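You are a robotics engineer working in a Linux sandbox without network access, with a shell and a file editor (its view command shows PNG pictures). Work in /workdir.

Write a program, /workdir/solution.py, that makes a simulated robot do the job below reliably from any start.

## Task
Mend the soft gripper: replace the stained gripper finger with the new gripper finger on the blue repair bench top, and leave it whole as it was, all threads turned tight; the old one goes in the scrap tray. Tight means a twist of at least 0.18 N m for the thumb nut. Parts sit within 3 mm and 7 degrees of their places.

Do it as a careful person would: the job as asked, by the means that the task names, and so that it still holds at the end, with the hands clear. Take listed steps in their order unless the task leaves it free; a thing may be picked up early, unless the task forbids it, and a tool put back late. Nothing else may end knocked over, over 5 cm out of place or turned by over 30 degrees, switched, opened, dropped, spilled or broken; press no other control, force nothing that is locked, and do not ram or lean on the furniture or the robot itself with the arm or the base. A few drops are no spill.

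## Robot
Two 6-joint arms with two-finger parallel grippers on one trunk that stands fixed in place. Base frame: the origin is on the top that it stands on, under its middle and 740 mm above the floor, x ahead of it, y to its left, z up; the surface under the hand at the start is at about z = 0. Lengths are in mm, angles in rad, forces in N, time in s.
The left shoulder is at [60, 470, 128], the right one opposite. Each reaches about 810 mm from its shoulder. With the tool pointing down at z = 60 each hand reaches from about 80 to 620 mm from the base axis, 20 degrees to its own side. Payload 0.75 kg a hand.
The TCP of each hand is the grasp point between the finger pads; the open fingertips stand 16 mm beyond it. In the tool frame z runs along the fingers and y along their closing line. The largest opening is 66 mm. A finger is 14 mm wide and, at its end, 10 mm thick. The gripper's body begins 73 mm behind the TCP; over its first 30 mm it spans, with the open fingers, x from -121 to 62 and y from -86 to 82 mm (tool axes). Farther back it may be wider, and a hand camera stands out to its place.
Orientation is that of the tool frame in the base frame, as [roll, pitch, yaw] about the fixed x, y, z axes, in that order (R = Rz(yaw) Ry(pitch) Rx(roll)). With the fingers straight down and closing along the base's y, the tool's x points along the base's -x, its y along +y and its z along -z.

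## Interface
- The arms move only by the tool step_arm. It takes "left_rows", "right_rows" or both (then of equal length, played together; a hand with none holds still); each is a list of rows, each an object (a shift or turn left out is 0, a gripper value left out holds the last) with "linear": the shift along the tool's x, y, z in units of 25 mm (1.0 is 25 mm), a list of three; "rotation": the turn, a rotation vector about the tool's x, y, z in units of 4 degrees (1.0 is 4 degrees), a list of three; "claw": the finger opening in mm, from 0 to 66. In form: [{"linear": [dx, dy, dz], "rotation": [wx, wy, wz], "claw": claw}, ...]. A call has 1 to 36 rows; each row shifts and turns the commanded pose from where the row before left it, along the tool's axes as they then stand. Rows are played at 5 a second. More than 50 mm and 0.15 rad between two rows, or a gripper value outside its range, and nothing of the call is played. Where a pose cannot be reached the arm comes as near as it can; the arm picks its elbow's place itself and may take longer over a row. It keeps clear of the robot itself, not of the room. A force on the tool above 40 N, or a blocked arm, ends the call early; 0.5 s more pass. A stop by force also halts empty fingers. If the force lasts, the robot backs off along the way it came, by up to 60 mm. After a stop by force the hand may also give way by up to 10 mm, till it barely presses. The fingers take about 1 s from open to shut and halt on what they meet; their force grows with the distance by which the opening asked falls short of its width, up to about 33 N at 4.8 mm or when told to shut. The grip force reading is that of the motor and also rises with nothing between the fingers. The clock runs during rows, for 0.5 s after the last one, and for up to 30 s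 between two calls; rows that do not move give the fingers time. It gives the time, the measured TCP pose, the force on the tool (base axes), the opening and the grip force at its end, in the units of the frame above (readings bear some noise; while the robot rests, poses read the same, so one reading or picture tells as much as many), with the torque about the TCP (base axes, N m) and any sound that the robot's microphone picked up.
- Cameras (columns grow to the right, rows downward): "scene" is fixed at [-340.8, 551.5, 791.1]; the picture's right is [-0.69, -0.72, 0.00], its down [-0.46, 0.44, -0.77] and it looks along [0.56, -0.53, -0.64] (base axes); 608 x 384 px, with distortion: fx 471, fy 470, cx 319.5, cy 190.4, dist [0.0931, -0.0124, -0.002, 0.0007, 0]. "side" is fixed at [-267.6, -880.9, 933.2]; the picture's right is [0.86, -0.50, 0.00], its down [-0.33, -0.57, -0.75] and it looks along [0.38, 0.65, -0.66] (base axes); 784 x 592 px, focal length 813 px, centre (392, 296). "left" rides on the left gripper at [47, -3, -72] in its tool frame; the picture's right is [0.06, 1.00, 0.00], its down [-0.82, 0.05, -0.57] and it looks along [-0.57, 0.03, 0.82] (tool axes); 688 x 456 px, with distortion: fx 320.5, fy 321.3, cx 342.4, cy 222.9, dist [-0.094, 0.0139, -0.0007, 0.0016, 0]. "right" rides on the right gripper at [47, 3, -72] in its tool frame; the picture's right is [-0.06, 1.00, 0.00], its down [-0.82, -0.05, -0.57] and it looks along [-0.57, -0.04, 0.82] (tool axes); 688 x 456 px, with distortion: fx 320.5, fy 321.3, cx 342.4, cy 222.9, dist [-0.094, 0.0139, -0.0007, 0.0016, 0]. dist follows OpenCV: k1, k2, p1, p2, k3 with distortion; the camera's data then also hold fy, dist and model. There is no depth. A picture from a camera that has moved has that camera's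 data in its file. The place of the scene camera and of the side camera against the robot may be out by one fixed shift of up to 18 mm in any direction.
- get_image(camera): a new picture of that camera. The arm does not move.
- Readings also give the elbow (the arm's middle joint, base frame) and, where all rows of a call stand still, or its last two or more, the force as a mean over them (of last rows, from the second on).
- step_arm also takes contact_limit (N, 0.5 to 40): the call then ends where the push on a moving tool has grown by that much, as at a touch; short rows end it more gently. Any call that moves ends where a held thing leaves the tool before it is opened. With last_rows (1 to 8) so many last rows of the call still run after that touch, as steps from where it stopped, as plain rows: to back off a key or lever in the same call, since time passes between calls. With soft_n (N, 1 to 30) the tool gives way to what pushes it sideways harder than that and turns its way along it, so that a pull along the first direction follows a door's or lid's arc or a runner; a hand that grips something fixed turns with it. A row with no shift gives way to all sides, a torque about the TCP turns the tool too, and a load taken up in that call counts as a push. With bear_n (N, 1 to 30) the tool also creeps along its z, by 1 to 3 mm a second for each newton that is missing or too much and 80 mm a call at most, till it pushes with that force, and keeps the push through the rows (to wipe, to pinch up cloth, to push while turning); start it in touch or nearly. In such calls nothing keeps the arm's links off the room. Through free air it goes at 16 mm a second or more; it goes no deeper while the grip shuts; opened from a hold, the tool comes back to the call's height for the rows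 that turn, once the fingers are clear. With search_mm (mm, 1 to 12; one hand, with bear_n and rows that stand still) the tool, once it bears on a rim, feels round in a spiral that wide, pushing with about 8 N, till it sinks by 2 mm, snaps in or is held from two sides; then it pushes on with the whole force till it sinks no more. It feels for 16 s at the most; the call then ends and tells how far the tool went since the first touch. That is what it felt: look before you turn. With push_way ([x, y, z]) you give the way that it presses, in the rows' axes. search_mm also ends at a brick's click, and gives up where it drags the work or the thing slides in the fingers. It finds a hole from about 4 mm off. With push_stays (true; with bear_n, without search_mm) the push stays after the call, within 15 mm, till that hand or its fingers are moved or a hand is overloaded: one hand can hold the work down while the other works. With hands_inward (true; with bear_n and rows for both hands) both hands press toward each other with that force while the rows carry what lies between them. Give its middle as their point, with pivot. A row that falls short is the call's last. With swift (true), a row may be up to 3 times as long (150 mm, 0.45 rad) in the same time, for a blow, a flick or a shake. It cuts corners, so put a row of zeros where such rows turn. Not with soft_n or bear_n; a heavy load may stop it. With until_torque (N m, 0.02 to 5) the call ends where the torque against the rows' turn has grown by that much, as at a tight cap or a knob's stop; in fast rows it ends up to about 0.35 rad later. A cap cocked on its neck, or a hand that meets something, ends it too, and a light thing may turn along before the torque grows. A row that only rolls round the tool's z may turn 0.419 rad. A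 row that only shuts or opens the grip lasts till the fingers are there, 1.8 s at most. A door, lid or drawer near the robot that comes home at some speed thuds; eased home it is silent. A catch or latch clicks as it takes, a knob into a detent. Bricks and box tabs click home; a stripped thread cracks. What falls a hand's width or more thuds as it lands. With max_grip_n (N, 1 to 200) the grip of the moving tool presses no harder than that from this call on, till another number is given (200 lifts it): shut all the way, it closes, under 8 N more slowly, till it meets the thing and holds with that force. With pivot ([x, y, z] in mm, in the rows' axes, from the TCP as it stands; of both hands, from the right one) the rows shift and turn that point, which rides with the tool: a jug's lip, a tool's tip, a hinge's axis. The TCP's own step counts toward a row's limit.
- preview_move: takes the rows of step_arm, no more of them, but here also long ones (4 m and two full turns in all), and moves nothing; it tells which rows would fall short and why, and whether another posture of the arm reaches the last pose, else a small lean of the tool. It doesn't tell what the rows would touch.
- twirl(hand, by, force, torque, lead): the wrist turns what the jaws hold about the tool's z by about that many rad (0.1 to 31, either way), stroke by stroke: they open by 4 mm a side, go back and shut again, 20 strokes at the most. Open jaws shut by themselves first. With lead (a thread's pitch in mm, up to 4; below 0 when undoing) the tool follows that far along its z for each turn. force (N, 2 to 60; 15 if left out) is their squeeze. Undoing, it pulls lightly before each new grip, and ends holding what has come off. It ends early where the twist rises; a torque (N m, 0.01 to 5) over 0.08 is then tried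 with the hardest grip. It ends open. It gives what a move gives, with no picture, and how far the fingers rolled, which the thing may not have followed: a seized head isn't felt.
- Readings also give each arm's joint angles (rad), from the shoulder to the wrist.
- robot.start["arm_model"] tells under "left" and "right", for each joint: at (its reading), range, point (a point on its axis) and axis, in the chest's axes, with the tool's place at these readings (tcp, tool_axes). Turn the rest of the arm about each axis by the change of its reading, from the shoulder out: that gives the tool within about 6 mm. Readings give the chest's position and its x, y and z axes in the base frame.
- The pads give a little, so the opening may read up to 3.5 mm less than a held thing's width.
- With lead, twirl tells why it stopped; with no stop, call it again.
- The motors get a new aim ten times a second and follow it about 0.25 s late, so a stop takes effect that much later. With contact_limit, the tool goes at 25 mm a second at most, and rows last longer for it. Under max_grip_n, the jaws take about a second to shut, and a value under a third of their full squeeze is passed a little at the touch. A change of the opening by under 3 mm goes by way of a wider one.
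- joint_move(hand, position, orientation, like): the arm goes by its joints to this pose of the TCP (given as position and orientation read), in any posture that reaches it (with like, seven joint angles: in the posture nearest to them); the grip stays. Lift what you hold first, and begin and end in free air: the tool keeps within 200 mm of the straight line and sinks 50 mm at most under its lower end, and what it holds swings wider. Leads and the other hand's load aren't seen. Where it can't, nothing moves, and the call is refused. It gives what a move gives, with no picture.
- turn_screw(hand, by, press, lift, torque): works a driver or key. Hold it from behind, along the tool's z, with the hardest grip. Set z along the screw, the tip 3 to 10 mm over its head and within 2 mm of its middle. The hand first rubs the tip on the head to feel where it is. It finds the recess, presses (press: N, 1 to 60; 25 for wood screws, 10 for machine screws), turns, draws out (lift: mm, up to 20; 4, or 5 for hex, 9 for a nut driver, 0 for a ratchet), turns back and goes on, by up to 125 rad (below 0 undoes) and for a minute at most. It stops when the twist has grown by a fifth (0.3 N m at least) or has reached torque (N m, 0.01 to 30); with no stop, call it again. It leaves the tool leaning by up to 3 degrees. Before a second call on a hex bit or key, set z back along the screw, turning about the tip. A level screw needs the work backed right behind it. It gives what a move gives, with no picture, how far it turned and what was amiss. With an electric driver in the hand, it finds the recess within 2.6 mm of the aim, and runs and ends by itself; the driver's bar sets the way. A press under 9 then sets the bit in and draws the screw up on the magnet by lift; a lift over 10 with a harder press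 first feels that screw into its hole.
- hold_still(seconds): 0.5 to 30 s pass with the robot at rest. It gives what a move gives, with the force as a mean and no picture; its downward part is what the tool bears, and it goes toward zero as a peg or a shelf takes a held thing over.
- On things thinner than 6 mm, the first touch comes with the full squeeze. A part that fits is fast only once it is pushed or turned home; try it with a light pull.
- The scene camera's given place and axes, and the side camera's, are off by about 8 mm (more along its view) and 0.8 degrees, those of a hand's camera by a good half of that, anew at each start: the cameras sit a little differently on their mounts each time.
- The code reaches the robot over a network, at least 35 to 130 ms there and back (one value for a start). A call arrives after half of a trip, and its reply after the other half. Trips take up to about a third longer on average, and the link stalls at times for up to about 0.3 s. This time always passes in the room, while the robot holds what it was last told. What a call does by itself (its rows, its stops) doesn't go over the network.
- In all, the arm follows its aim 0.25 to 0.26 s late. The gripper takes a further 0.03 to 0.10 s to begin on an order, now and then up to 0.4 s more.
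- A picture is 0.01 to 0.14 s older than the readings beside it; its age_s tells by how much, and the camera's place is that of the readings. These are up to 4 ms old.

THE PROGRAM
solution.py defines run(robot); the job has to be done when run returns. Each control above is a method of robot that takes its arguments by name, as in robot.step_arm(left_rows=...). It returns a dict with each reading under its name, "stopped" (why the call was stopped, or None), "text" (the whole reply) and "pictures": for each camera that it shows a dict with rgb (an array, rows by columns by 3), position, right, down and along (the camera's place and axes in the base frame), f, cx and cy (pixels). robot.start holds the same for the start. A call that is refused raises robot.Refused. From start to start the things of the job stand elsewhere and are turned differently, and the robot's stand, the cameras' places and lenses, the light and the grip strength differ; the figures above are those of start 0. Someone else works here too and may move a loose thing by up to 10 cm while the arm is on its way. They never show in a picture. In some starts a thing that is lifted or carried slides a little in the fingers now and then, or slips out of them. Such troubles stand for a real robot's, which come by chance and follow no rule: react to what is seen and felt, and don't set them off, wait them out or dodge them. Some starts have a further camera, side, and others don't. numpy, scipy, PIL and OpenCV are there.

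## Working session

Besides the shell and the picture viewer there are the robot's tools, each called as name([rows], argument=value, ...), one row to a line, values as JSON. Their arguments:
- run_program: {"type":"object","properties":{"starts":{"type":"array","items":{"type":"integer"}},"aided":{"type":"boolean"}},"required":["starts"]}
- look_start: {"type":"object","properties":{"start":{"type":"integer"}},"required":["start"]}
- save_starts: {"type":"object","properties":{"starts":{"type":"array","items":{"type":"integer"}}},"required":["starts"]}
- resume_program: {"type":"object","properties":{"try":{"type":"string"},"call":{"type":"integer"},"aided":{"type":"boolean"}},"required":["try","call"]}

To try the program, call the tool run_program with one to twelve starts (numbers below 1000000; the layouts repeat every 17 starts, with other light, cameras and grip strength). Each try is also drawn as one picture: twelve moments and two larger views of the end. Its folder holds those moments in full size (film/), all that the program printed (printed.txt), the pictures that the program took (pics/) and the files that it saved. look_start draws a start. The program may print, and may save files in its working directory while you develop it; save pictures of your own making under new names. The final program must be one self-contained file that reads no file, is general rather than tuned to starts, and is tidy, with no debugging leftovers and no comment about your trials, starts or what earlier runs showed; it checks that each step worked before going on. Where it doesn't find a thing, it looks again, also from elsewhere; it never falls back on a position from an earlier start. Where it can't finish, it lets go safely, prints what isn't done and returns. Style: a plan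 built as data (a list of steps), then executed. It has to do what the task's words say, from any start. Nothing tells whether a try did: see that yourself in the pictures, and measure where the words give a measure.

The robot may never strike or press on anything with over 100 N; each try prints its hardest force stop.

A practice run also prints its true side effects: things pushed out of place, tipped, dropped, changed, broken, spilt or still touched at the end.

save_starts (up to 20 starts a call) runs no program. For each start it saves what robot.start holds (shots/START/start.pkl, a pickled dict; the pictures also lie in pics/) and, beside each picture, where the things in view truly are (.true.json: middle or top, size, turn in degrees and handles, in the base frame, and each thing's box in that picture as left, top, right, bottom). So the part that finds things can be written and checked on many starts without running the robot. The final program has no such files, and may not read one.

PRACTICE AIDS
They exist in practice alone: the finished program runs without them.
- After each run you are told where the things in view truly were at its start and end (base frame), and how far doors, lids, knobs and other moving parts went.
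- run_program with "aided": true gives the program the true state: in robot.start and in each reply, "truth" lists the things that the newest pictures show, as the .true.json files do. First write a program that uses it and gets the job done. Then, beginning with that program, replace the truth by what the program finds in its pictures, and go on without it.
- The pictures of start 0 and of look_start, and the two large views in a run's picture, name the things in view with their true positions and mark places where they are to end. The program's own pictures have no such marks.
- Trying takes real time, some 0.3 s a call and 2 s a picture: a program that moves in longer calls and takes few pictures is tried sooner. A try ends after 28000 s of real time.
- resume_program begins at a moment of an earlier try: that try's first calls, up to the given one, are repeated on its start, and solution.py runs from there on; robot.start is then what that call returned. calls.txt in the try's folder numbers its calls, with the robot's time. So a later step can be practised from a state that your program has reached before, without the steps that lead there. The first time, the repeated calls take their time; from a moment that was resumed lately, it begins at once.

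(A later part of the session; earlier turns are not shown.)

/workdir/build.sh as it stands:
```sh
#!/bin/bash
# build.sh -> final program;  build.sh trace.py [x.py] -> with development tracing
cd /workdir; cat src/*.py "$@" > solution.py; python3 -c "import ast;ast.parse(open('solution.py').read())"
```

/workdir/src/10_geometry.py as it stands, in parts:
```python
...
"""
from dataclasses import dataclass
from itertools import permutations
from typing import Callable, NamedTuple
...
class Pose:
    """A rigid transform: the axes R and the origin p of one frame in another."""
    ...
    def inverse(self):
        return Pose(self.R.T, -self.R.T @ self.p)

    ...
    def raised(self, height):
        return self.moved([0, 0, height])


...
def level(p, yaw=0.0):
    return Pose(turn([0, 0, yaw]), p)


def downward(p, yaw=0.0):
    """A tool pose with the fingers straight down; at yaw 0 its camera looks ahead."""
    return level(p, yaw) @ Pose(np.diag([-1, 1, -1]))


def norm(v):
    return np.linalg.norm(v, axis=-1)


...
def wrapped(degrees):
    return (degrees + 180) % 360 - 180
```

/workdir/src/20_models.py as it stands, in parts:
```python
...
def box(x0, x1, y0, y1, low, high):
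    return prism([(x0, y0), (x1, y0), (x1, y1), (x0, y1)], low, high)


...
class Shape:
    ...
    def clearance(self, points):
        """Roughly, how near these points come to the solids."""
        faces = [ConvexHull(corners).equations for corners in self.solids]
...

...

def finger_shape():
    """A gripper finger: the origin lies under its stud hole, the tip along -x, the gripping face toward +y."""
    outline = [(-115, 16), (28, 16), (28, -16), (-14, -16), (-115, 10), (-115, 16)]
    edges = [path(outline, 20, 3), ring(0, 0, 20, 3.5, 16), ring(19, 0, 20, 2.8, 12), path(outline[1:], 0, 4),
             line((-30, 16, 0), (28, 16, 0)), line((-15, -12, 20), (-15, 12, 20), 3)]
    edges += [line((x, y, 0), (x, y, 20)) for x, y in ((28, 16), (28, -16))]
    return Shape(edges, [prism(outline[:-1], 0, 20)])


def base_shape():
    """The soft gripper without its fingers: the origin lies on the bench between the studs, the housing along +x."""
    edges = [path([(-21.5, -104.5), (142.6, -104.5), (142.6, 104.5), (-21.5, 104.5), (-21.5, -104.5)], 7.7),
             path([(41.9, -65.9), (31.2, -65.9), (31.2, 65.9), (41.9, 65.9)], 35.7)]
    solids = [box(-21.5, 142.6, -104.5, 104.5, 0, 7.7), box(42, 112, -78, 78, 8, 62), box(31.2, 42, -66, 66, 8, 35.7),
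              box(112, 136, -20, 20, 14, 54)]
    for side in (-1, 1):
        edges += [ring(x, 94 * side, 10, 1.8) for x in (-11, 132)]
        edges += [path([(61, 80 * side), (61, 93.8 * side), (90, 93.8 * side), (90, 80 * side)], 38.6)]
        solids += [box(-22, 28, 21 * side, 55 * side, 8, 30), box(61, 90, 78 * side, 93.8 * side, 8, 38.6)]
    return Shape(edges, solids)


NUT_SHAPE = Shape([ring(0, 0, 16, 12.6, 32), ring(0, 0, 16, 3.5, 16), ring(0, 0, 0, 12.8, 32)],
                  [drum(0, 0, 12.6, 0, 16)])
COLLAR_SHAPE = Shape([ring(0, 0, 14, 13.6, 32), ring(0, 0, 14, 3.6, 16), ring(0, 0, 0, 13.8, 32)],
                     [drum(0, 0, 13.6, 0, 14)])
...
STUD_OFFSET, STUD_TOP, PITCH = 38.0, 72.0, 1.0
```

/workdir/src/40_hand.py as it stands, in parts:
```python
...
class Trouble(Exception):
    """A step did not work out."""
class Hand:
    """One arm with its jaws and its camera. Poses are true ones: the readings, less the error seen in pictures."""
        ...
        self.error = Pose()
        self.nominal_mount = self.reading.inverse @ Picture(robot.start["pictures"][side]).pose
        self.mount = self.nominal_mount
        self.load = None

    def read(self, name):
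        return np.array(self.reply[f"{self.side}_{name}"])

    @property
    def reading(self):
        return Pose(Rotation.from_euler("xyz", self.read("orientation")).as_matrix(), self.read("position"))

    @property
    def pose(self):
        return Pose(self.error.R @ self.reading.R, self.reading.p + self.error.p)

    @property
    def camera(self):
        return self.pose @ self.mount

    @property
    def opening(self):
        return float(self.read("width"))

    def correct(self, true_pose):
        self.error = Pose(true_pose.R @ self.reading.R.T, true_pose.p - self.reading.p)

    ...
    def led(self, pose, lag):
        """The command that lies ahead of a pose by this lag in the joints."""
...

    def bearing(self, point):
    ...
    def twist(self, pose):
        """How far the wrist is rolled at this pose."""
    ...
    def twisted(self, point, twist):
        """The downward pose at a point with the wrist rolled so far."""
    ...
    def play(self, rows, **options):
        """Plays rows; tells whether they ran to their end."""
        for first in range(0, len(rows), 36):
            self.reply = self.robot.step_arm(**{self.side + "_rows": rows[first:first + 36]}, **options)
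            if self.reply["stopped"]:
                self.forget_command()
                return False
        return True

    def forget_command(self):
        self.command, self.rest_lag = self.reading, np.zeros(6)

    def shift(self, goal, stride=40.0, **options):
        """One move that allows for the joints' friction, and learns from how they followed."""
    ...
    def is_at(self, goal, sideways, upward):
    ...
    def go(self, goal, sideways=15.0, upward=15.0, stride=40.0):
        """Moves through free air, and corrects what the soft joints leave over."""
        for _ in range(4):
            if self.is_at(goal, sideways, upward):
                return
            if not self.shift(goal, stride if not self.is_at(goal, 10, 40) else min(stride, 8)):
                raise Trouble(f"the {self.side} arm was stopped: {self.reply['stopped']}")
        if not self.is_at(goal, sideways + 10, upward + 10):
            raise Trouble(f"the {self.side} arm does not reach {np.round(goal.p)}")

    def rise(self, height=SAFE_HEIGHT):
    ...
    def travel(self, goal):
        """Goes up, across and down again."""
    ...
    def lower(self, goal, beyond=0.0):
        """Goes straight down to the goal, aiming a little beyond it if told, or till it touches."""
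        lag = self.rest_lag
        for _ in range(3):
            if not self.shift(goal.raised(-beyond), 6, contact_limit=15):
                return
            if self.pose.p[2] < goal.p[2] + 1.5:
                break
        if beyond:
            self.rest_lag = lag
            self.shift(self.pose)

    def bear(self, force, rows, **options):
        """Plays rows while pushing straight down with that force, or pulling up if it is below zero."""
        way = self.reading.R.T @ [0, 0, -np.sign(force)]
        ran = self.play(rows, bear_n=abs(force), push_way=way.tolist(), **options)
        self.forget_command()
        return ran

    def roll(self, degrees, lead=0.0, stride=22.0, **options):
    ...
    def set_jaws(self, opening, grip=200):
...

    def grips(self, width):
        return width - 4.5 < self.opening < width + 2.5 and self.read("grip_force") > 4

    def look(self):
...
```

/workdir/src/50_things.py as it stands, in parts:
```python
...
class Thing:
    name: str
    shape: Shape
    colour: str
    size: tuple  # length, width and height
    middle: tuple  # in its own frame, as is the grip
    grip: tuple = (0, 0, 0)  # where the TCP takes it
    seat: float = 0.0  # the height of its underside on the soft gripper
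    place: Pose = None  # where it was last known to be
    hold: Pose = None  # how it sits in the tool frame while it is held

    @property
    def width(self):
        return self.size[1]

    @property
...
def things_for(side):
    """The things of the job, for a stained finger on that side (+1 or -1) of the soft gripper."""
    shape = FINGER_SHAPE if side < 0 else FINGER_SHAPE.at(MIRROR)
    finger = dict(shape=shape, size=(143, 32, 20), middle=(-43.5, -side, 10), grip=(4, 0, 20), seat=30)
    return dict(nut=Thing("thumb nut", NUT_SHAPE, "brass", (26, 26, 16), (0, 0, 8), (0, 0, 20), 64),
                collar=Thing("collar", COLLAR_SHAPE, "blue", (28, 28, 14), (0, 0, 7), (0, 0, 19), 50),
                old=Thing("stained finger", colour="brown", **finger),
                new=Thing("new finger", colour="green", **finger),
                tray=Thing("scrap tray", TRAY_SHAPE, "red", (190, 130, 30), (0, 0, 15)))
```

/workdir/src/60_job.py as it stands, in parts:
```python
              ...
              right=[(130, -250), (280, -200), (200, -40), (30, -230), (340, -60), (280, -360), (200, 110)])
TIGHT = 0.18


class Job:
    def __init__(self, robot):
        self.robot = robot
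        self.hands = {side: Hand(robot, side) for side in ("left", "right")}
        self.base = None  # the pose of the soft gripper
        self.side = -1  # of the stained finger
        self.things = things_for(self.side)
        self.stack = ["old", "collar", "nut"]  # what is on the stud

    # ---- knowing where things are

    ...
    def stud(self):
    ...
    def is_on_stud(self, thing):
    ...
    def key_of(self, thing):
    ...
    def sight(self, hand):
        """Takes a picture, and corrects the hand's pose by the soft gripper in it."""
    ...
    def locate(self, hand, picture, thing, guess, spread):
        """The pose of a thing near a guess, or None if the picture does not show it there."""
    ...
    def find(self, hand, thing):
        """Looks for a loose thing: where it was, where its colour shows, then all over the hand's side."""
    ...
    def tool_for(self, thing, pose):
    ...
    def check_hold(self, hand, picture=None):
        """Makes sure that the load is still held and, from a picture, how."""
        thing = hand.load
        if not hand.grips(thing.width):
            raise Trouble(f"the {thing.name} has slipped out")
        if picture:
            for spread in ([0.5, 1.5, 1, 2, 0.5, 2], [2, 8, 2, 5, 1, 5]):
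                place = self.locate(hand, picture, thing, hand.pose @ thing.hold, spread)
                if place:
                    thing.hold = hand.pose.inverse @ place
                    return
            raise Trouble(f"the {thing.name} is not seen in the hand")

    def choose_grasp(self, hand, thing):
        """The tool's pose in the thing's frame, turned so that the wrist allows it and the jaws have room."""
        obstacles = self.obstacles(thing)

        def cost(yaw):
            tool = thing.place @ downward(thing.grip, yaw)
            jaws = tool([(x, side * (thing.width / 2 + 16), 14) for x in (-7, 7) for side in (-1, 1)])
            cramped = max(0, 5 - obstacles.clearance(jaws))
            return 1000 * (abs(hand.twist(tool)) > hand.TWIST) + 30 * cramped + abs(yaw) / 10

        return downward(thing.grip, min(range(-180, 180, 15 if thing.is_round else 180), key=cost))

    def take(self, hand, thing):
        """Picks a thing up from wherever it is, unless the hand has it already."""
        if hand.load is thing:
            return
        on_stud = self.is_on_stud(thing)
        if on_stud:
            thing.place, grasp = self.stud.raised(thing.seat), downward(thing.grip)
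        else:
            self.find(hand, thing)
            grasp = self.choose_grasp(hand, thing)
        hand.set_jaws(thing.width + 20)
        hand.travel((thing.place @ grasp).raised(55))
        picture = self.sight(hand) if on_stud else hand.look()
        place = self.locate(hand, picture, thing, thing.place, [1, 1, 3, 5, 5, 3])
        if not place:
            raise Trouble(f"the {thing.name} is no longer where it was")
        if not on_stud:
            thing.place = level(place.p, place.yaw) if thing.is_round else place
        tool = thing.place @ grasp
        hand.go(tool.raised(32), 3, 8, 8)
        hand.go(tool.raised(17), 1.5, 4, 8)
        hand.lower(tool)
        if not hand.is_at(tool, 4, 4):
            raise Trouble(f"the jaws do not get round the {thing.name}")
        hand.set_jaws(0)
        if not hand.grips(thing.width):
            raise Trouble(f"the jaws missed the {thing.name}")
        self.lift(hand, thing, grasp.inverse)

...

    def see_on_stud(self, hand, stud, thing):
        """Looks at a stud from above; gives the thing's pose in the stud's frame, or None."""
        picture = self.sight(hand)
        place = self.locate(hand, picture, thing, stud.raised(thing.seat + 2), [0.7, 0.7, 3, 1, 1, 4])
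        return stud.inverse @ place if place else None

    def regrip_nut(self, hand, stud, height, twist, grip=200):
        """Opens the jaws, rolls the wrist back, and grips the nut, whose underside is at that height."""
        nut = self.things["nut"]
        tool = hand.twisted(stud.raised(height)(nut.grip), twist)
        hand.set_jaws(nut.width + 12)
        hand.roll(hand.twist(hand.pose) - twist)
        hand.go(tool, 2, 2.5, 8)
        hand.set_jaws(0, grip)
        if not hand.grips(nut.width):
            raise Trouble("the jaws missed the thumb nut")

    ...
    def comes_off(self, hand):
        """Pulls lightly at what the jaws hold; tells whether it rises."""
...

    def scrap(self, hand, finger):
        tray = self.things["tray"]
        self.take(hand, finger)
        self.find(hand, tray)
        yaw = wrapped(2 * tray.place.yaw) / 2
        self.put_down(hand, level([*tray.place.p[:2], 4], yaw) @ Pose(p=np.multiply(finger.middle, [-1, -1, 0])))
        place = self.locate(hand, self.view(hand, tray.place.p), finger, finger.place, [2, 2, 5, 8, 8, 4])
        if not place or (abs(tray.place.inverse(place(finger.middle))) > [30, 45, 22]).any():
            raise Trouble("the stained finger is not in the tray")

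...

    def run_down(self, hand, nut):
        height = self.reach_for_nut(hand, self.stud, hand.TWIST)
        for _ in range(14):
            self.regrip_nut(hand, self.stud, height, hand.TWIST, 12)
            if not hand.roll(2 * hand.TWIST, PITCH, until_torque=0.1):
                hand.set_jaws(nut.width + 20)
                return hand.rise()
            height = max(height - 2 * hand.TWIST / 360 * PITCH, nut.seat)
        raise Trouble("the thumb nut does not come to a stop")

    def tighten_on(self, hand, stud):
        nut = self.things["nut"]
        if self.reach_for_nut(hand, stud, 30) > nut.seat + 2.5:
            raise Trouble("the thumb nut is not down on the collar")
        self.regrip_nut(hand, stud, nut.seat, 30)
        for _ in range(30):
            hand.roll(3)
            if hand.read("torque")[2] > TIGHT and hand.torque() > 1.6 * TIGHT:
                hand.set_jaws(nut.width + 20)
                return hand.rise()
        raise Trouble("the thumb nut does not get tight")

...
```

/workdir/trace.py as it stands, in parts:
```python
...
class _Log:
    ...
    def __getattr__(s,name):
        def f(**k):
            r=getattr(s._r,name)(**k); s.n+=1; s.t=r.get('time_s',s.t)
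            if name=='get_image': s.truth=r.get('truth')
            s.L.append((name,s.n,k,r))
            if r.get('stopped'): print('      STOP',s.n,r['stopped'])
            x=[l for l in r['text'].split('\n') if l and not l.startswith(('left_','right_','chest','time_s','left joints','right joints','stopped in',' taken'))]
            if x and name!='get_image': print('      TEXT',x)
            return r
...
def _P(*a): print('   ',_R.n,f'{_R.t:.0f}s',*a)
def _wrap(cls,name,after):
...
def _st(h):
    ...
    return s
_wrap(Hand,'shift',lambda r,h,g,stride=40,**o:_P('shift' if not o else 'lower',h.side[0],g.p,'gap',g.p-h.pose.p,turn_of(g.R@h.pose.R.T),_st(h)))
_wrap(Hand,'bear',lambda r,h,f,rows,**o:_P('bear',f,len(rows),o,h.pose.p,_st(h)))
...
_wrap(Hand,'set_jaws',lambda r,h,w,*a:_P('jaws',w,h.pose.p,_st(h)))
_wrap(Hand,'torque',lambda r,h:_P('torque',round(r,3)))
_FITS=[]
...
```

View /workdir/v/a.png

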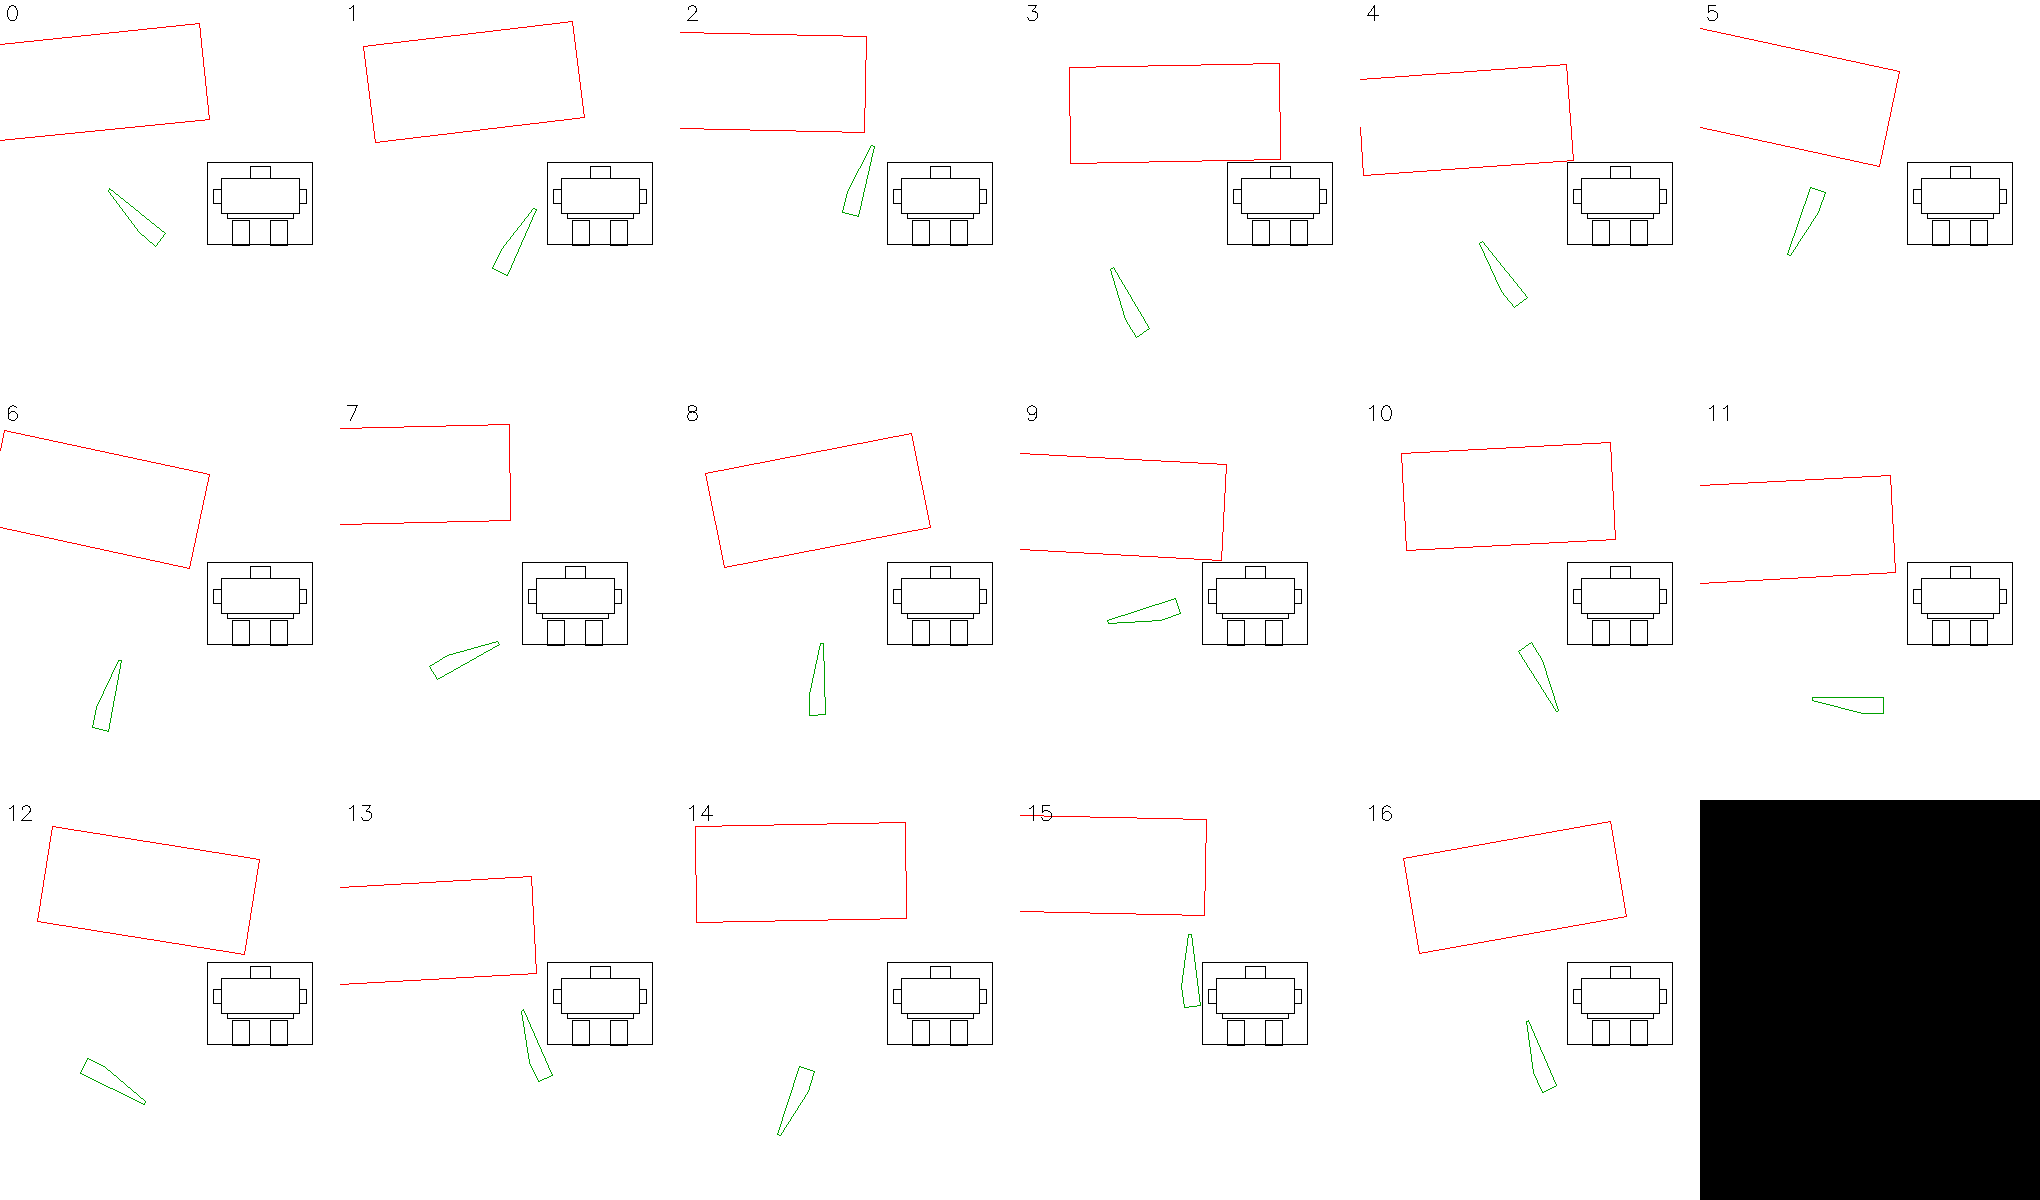

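```bash
cd /workdir && cp -r src src_014 && python3 - <<'E'
import re
def sub(f,a,b):
    s=open(f).read(); assert s.count(a)==1,(f,a,s.count(a)); open(f,'w').write(s.replace(a,b))
f='src/20_models.py'
sub(f,'''def finger_shape():''','''def jaws_hull(opening):
    """Points on the room that the jaws take up, in the tool frame."""
    heights = np.arange(16, -56, -4)
    widths = np.interp(heights, (-48, -30, 16), (27, 18, 7))
    depths = np.interp(heights, (-45, -30, 0, 16), (28, 22, 12, 10))
    return np.array([(a * width, side * (opening / 2 + b * depth), z) for z, width, depth in zip(heights, widths, depths)
                     for a in (-1, 0, 1) for b in (0, 1) for side in (-1, 1)])


def finger_shape():''')
sub(f,'box(61, 90, 78 * side, 93.8 * side, 8, 38.6)','box(61, 90, 78 * side, 93.8 * side, 8, 38.6)')
f='src/40_hand.py'
sub(f,'''                self.forget_command()
                return False
        return True

    def forget_command(self):
        self.command, self.rest_lag = self.reading, np.zeros(6)
''','''                self.settle()
                return False
        return True

    def settle(self):
        """Sets the command to where the hand has got to, so that the arm neither pushes nor pulls."""
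        self.command = self.led(self.reading, self.rest_lag)
        self.reply = self.robot.joint_move(
            hand=self.side, position=self.command.p.tolist(), like=self.read("joint angles").tolist(),
            orientation=Rotation.from_matrix(self.command.R).as_euler("xyz").tolist())
''')
sub(f,'''            if not self.shift(goal, stride if not self.is_at(goal, 10, 40) else min(stride, 8)):
                raise Trouble(f"the {self.side} arm was stopped: {self.reply['stopped']}")
''','''            gently = stride <= 8 or self.is_at(goal, 10, 40)
            if not (self.shift(goal, 8, contact_limit=25) if gently else self.shift(goal, stride)):
                raise Trouble(f"the {self.side} hand met something, or lost its load")
''')
sub(f,'''        lag = self.rest_lag
        for _ in range(3):
            if not self.shift(goal.raised(-beyond), 6, contact_limit=15):
                return
            if self.pose.p[2] < goal.p[2] + 1.5:
                break
        if beyond:
            self.rest_lag = lag
            self.shift(self.pose)
''','''        lag = self.rest_lag
        for _ in range(3):
            if not self.shift(goal.raised(-beyond), 6, contact_limit=12) or self.pose.p[2] < goal.p[2] + 1.5:
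                break
        if beyond and self.rest_lag is not lag:
            self.rest_lag = lag
            self.settle()
''')
sub(f,'''        ran = self.play(rows, bear_n=abs(force), push_way=way.tolist(), **options)
        self.forget_command()
        return ran
''','''        if self.play(rows, bear_n=abs(force), push_way=way.tolist(), **options):
            self.settle()
''')
sub(f,'''    def grips(self, width):
        return width - 4.5 < self.opening < width + 2.5 and self.read("grip_force") > 4
''','''    def grips(self, thing):
        return 10 < self.opening < thing.width + 3 and self.read("grip_force") > 4
''')
f='src/50_things.py'
sub(f,'''    grip: tuple = (0, 0, 0)  # where the TCP takes it
''','''    grips: tuple = ()  # where the TCP can take it; the first is the one to work with
''')
sub(f,'middle: tuple  # in its own frame, as is the grip','middle: tuple  # in its own frame, as are the grips')
sub(f,'''    @property
    def is_round(self):''','''    @property
    def grip(self):
        return self.grips[0]

    @property
    def is_well_held(self):
        tool = self.hold.inverse
        return (abs(tool.p - self.grip) < [3.5 if self.is_round else 8, 3.5, 5]).all() and norm(tool.R[:2, 2]) < 0.1

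    @property
    def is_round(self):''')
sub(f,'''    finger = dict(shape=shape, size=(143, 32, 20), middle=(-43.5, -side, 10), grip=(4, 0, 20), seat=30)
    return dict(nut=Thing("thumb nut", NUT_SHAPE, "brass", (26, 26, 16), (0, 0, 8), (0, 0, 20), 64),
                collar=Thing("collar", COLLAR_SHAPE, "blue", (28, 28, 14), (0, 0, 7), (0, 0, 19), 50),
''','''    grips = [(x, -side * y, z) for x, y in ((4, 0), (-32, 1.5), (-52, 4)) for z in (20, 27)]
    finger = dict(shape=shape, size=(143, 32, 20), middle=(-43.5, -side, 10), grips=grips, seat=30)
    return dict(nut=Thing("thumb nut", NUT_SHAPE, "brass", (26, 26, 16), (0, 0, 8), [(0, 0, 20), (0, 0, 26)], 64),
                collar=Thing("collar", COLLAR_SHAPE, "blue", (28, 28, 14), (0, 0, 7), [(0, 0, 19), (0, 0, 25)], 50),
''')
f='src/60_job.py'
s=open(f).read()
s=s.replace('hand.grips(thing.width)','hand.grips(thing)').replace('hand.grips(nut.width)','hand.grips(nut)')
a=s.index('    def choose_grasp'); b=s.index('    def see_on_stud')
s=s[:a]+'''    def choose_grasp(self, hand, thing):
        """The tool's pose in the thing's frame and the jaws' opening, such that the wrist allows them and the hand
        has room: beside the other things, and in front of the leaflet at the back of the bench."""
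        obstacles = self.obstacles(thing)

        def cost(choice):
            grip, yaw, spare = choice
            tool = thing.place @ downward(grip, yaw)
            if abs(hand.twist(tool)) > hand.TWIST:
                return np.inf
            cramped = max(0, 3 - obstacles.clearance(tool(jaws_hull(thing.width + spare))))
            overhang = max(0, tool(hand.BODY_END)[0] - 330)
            return (50 * (cramped + self.misses[thing, choice]) + 40 * thing.grips.index(grip) + overhang / 2
                    + abs(yaw) / 10 - spare / 2)

        grip, yaw, spare = choice = min(product(thing.grips, range(-180, 180, 15 if thing.is_round else 180), (20, 11)),
                                        key=cost)
        return downward(grip, yaw), thing.width + spare, choice

    def pick_up(self, hand, thing):
        """Picks a thing up from wherever it is."""
        on_stud = self.is_on_stud(thing)
        if on_stud:
            thing.place, grasp, opening, choice = self.stud.raised(thing.seat), downward(thing.grip), thing.width + 20, 0
        else:
            self.find(hand, thing)
            grasp, opening, choice = self.choose_grasp(hand, thing)
        hand.set_jaws(opening)
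        hand.travel((thing.place @ grasp).raised(55))
        picture = self.sight(hand) if on_stud else hand.look()
        place = self.locate(hand, picture, thing, thing.place, [1, 1, 3, 5, 5, 3])
        if on_stud and not place:
            self.stack.pop()
        if not place:
            raise Trouble(f"the {thing.name} is no longer where it was")
        if not on_stud:
            thing.place = level(place.p, place.yaw) if thing.is_round else place
        tool = thing.place @ grasp
        self.misses[thing, choice] += 1
        hand.go(tool.raised(32), 3, 8, 8)
        hand.go(tool.raised(17), 1.5, 4, 8)
        hand.lower(tool)
        if not hand.is_at(tool, 4, 4):
            raise Trouble(f"the jaws do not get round the {thing.name}")
        self.misses.clear()
        hand.set_jaws(0)
        if not hand.grips(thing):
            raise Trouble(f"the jaws missed the {thing.name}")
        self.lift(hand, thing, grasp.inverse)

    def take(self, hand, thing):
        """Gets a thing into the hand. What lies or is held awkwardly is first moved to a clear place."""
        if hand.load is not thing:
            self.pick_up(hand, thing)

    def take_well(self, hand, thing):
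        self.take(hand, thing)
        if not thing.is_well_held:
            self.put_down(hand, self.free_place(hand, thing))
            self.pick_up(hand, thing)

    def lift(self, hand, thing, hold):
        hand.load, thing.hold = thing, hold
        if self.is_on_stud(thing):
            self.stack.pop()
        hand.rise(115)
        self.check_hold(hand, hand.look())

    def let_go(self, hand):
        thing = hand.load
        thing.place, thing.hold, hand.load = hand.pose @ thing.hold, None, None
        hand.set_jaws(thing.width + 22)
        hand.rise()

    def put_down(self, hand, pose):
        """Sets the load down at this pose, lets go of it and rises."""
        thing = hand.load
        hand.travel(self.tool_for(thing, pose).raised(40))
        self.check_hold(hand, hand.look())
        tool = self.tool_for(thing, pose)
        hand.go(tool.raised(15), 4, 5, 8)
        hand.lower(tool, 2)
        self.check_hold(hand)
        if hand.pose.p[2] > tool.p[2] + 6:
            raise Trouble(f"something is in the way of the {thing.name}")
        self.let_go(hand)

    def free_place(self, hand, thing):
        """A clear place on the bench beside the soft gripper, on the hand's side."""
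        obstacles, sign = self.obstacles(thing), np.sign(hand.shoulder[1])
        spots = [self.base.p + [x, sign * y, 0] for y in (165, 215) for x in SET_ASIDE[hand.side]]
        room = [min(obstacles.clearance(spot + [0, 0, 5]), thing.size[0] / 2 + 35) for spot in spots]
        return level(spots[np.argmax(room)]) @ Pose(p=np.multiply(thing.middle, [-1, -1, 0]))

    def on_stud(self, thing, height, yaw):
        """The tool's pose that has the load on the stud's axis, with its underside at that height."""
        return self.tool_for(thing, level(self.stud.p, yaw).raised(height))

    def line_up(self, hand, yaw):
        """Brings the load's hole just over the stud."""
        thing = hand.load
        if norm((hand.pose.p - self.stud.p)[:2]) > 200:
            way = (hand.pose.p - self.stud.p)[:2]
            hand.travel(hand.twisted([*self.stud.p[:2] + 120 * way / norm(way), hand.SAFE_HEIGHT], hand.twist(hand.pose)))
        hand.travel(self.on_stud(thing, STUD_TOP + 40, yaw))
        for height in (26, 14):
            self.check_hold(hand, self.sight(hand))
            hand.go(self.on_stud(thing, STUD_TOP + height, yaw), 1.5, 6, 8)
        self.check_hold(hand, self.sight(hand))
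        if not thing.is_well_held:
            raise Trouble(f"the {thing.name} has slid in the jaws")
        hand.go(self.on_stud(thing, STUD_TOP + 5, yaw), 0.7, 4, 8)

    def slide_home(self, hand):
        """Lets the load down the stud onto its seat; where it catches, feels round for the way on."""
        thing = hand.load
        seated = self.on_stud(thing, thing.seat, self.base.yaw)
        for _ in range(7):
            height = hand.pose.p[2]
            hand.lower(seated, 2)
            self.check_hold(hand)
            if hand.is_at(seated, 4, 2.5):
                return
            if hand.pose.p[2] > height - 2:
                hand.bear(6, [{}] * 3, search_mm=3)
            if norm((hand.pose.p - seated.p)[:2]) > 4 or hand.pose.p[2] < seated.p[2] - 2.5:
                break
        raise Trouble(f"the {thing.name} does not go home")

'''+s[b:]
a=s.index('    def scrap('); b=s.index('    def run_down')
s=s[:a]+'''    def lies_in_tray(self, hand, finger):
        tray = self.things["tray"]
        self.find(hand, tray)
        self.find(hand, finger)
        return (abs(tray.place.inverse(finger.place(finger.middle))) < [35, 48, 22]).all()

    def scrap(self, hand, finger):
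        tray = self.things["tray"]
        if not (hand.load or self.is_on_stud(finger)) and self.lies_in_tray(hand, finger):
            return
        self.take(hand, finger)
        self.find(hand, tray)
        yaw = wrapped(2 * tray.place.yaw) / 2
        self.put_down(hand, level([*tray.place.p[:2], 4], yaw) @ Pose(p=np.multiply(finger.middle, [-1, -1, 0])))
        if not self.lies_in_tray(hand, finger):
            raise Trouble("the stained finger is not in the tray")

    def fit(self, hand, thing):
        self.take_well(hand, thing)
        self.line_up(hand, self.base.yaw)
        self.slide_home(hand)
        self.let_go(hand)
        self.stack.append(self.key_of(thing))
        seen = self.see_on_stud(hand, self.stud, thing)
        if not seen or norm(seen.p[:2]) > 2.5 or abs(seen.p[2] - thing.seat) > 4 or abs(seen.yaw) > 6:
            raise Trouble(f"the {thing.name} does not sit in its place")

    def start_thread(self, hand, nut):
        self.take_well(hand, nut)
        for feel_round in (False, True):
            yaw = hand.bearing(self.stud.p) + hand.TWIST
            self.line_up(hand, yaw)
            hand.lower(self.on_stud(nut, STUD_TOP - 2, yaw), 2)
            if feel_round:
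                hand.bear(6, [{}] * 3, search_mm=3)
            hand.bear(4, [{"rotation": [0, 0, 2 * hand.TWIST / 16 / 4]}] * 16, until_torque=0.15)
            self.check_hold(hand)
            if not self.comes_off(hand):
                self.stack.append("nut")
                return self.let_go(hand)
            hand.rise()
        raise Trouble("the thread does not take")

'''+s[b:]
s=s.replace('''TIGHT = 0.18
''','''SET_ASIDE = dict(left=(-60, -10), right=(90, 155, 25, -40))  # how far ahead of the studs things are put down
TIGHT = 0.18
''')
s=s.replace('''  # what is on the stud
''','''  # what is on the stud
        self.misses = Counter()  # the grasps that did not get round a thing
''')
s=s.replace('> nut.seat + 2.5:','> nut.seat + 3.5:')
open(f,'w').write(s)
sub('src/40_hand.py','''    PLAY =''','''    BODY_END = (-121, 0, -73)  # the part of the gripper's body that stands out farthest
    PLAY =''')
sub('src/10_geometry.py','from dataclasses import dataclass\nfrom itertools import permutations','from collections import Counter\nfrom dataclasses import dataclass\nfrom itertools import permutations, product')
sub('trace.py',"_wrap(Hand,'torque'","_wrap(Hand,'settle',lambda r,h:_P('settle',h.pose.p,_st(h)))\n_wrap(Job,'choose_grasp',lambda r,j,h,t:_P('grasp',r[2]))\n_wrap(Hand,'torque'")
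sub('trace.py',"_P('shift' if not o else 'lower'","_P('shift' if o.get('contact_limit',99)>20 else 'lower'")
sub('trace.py',"if x and name!='get_image'","if x and name!='get_image'")
E
./build.sh trace.py
```

```text
(no output)
```

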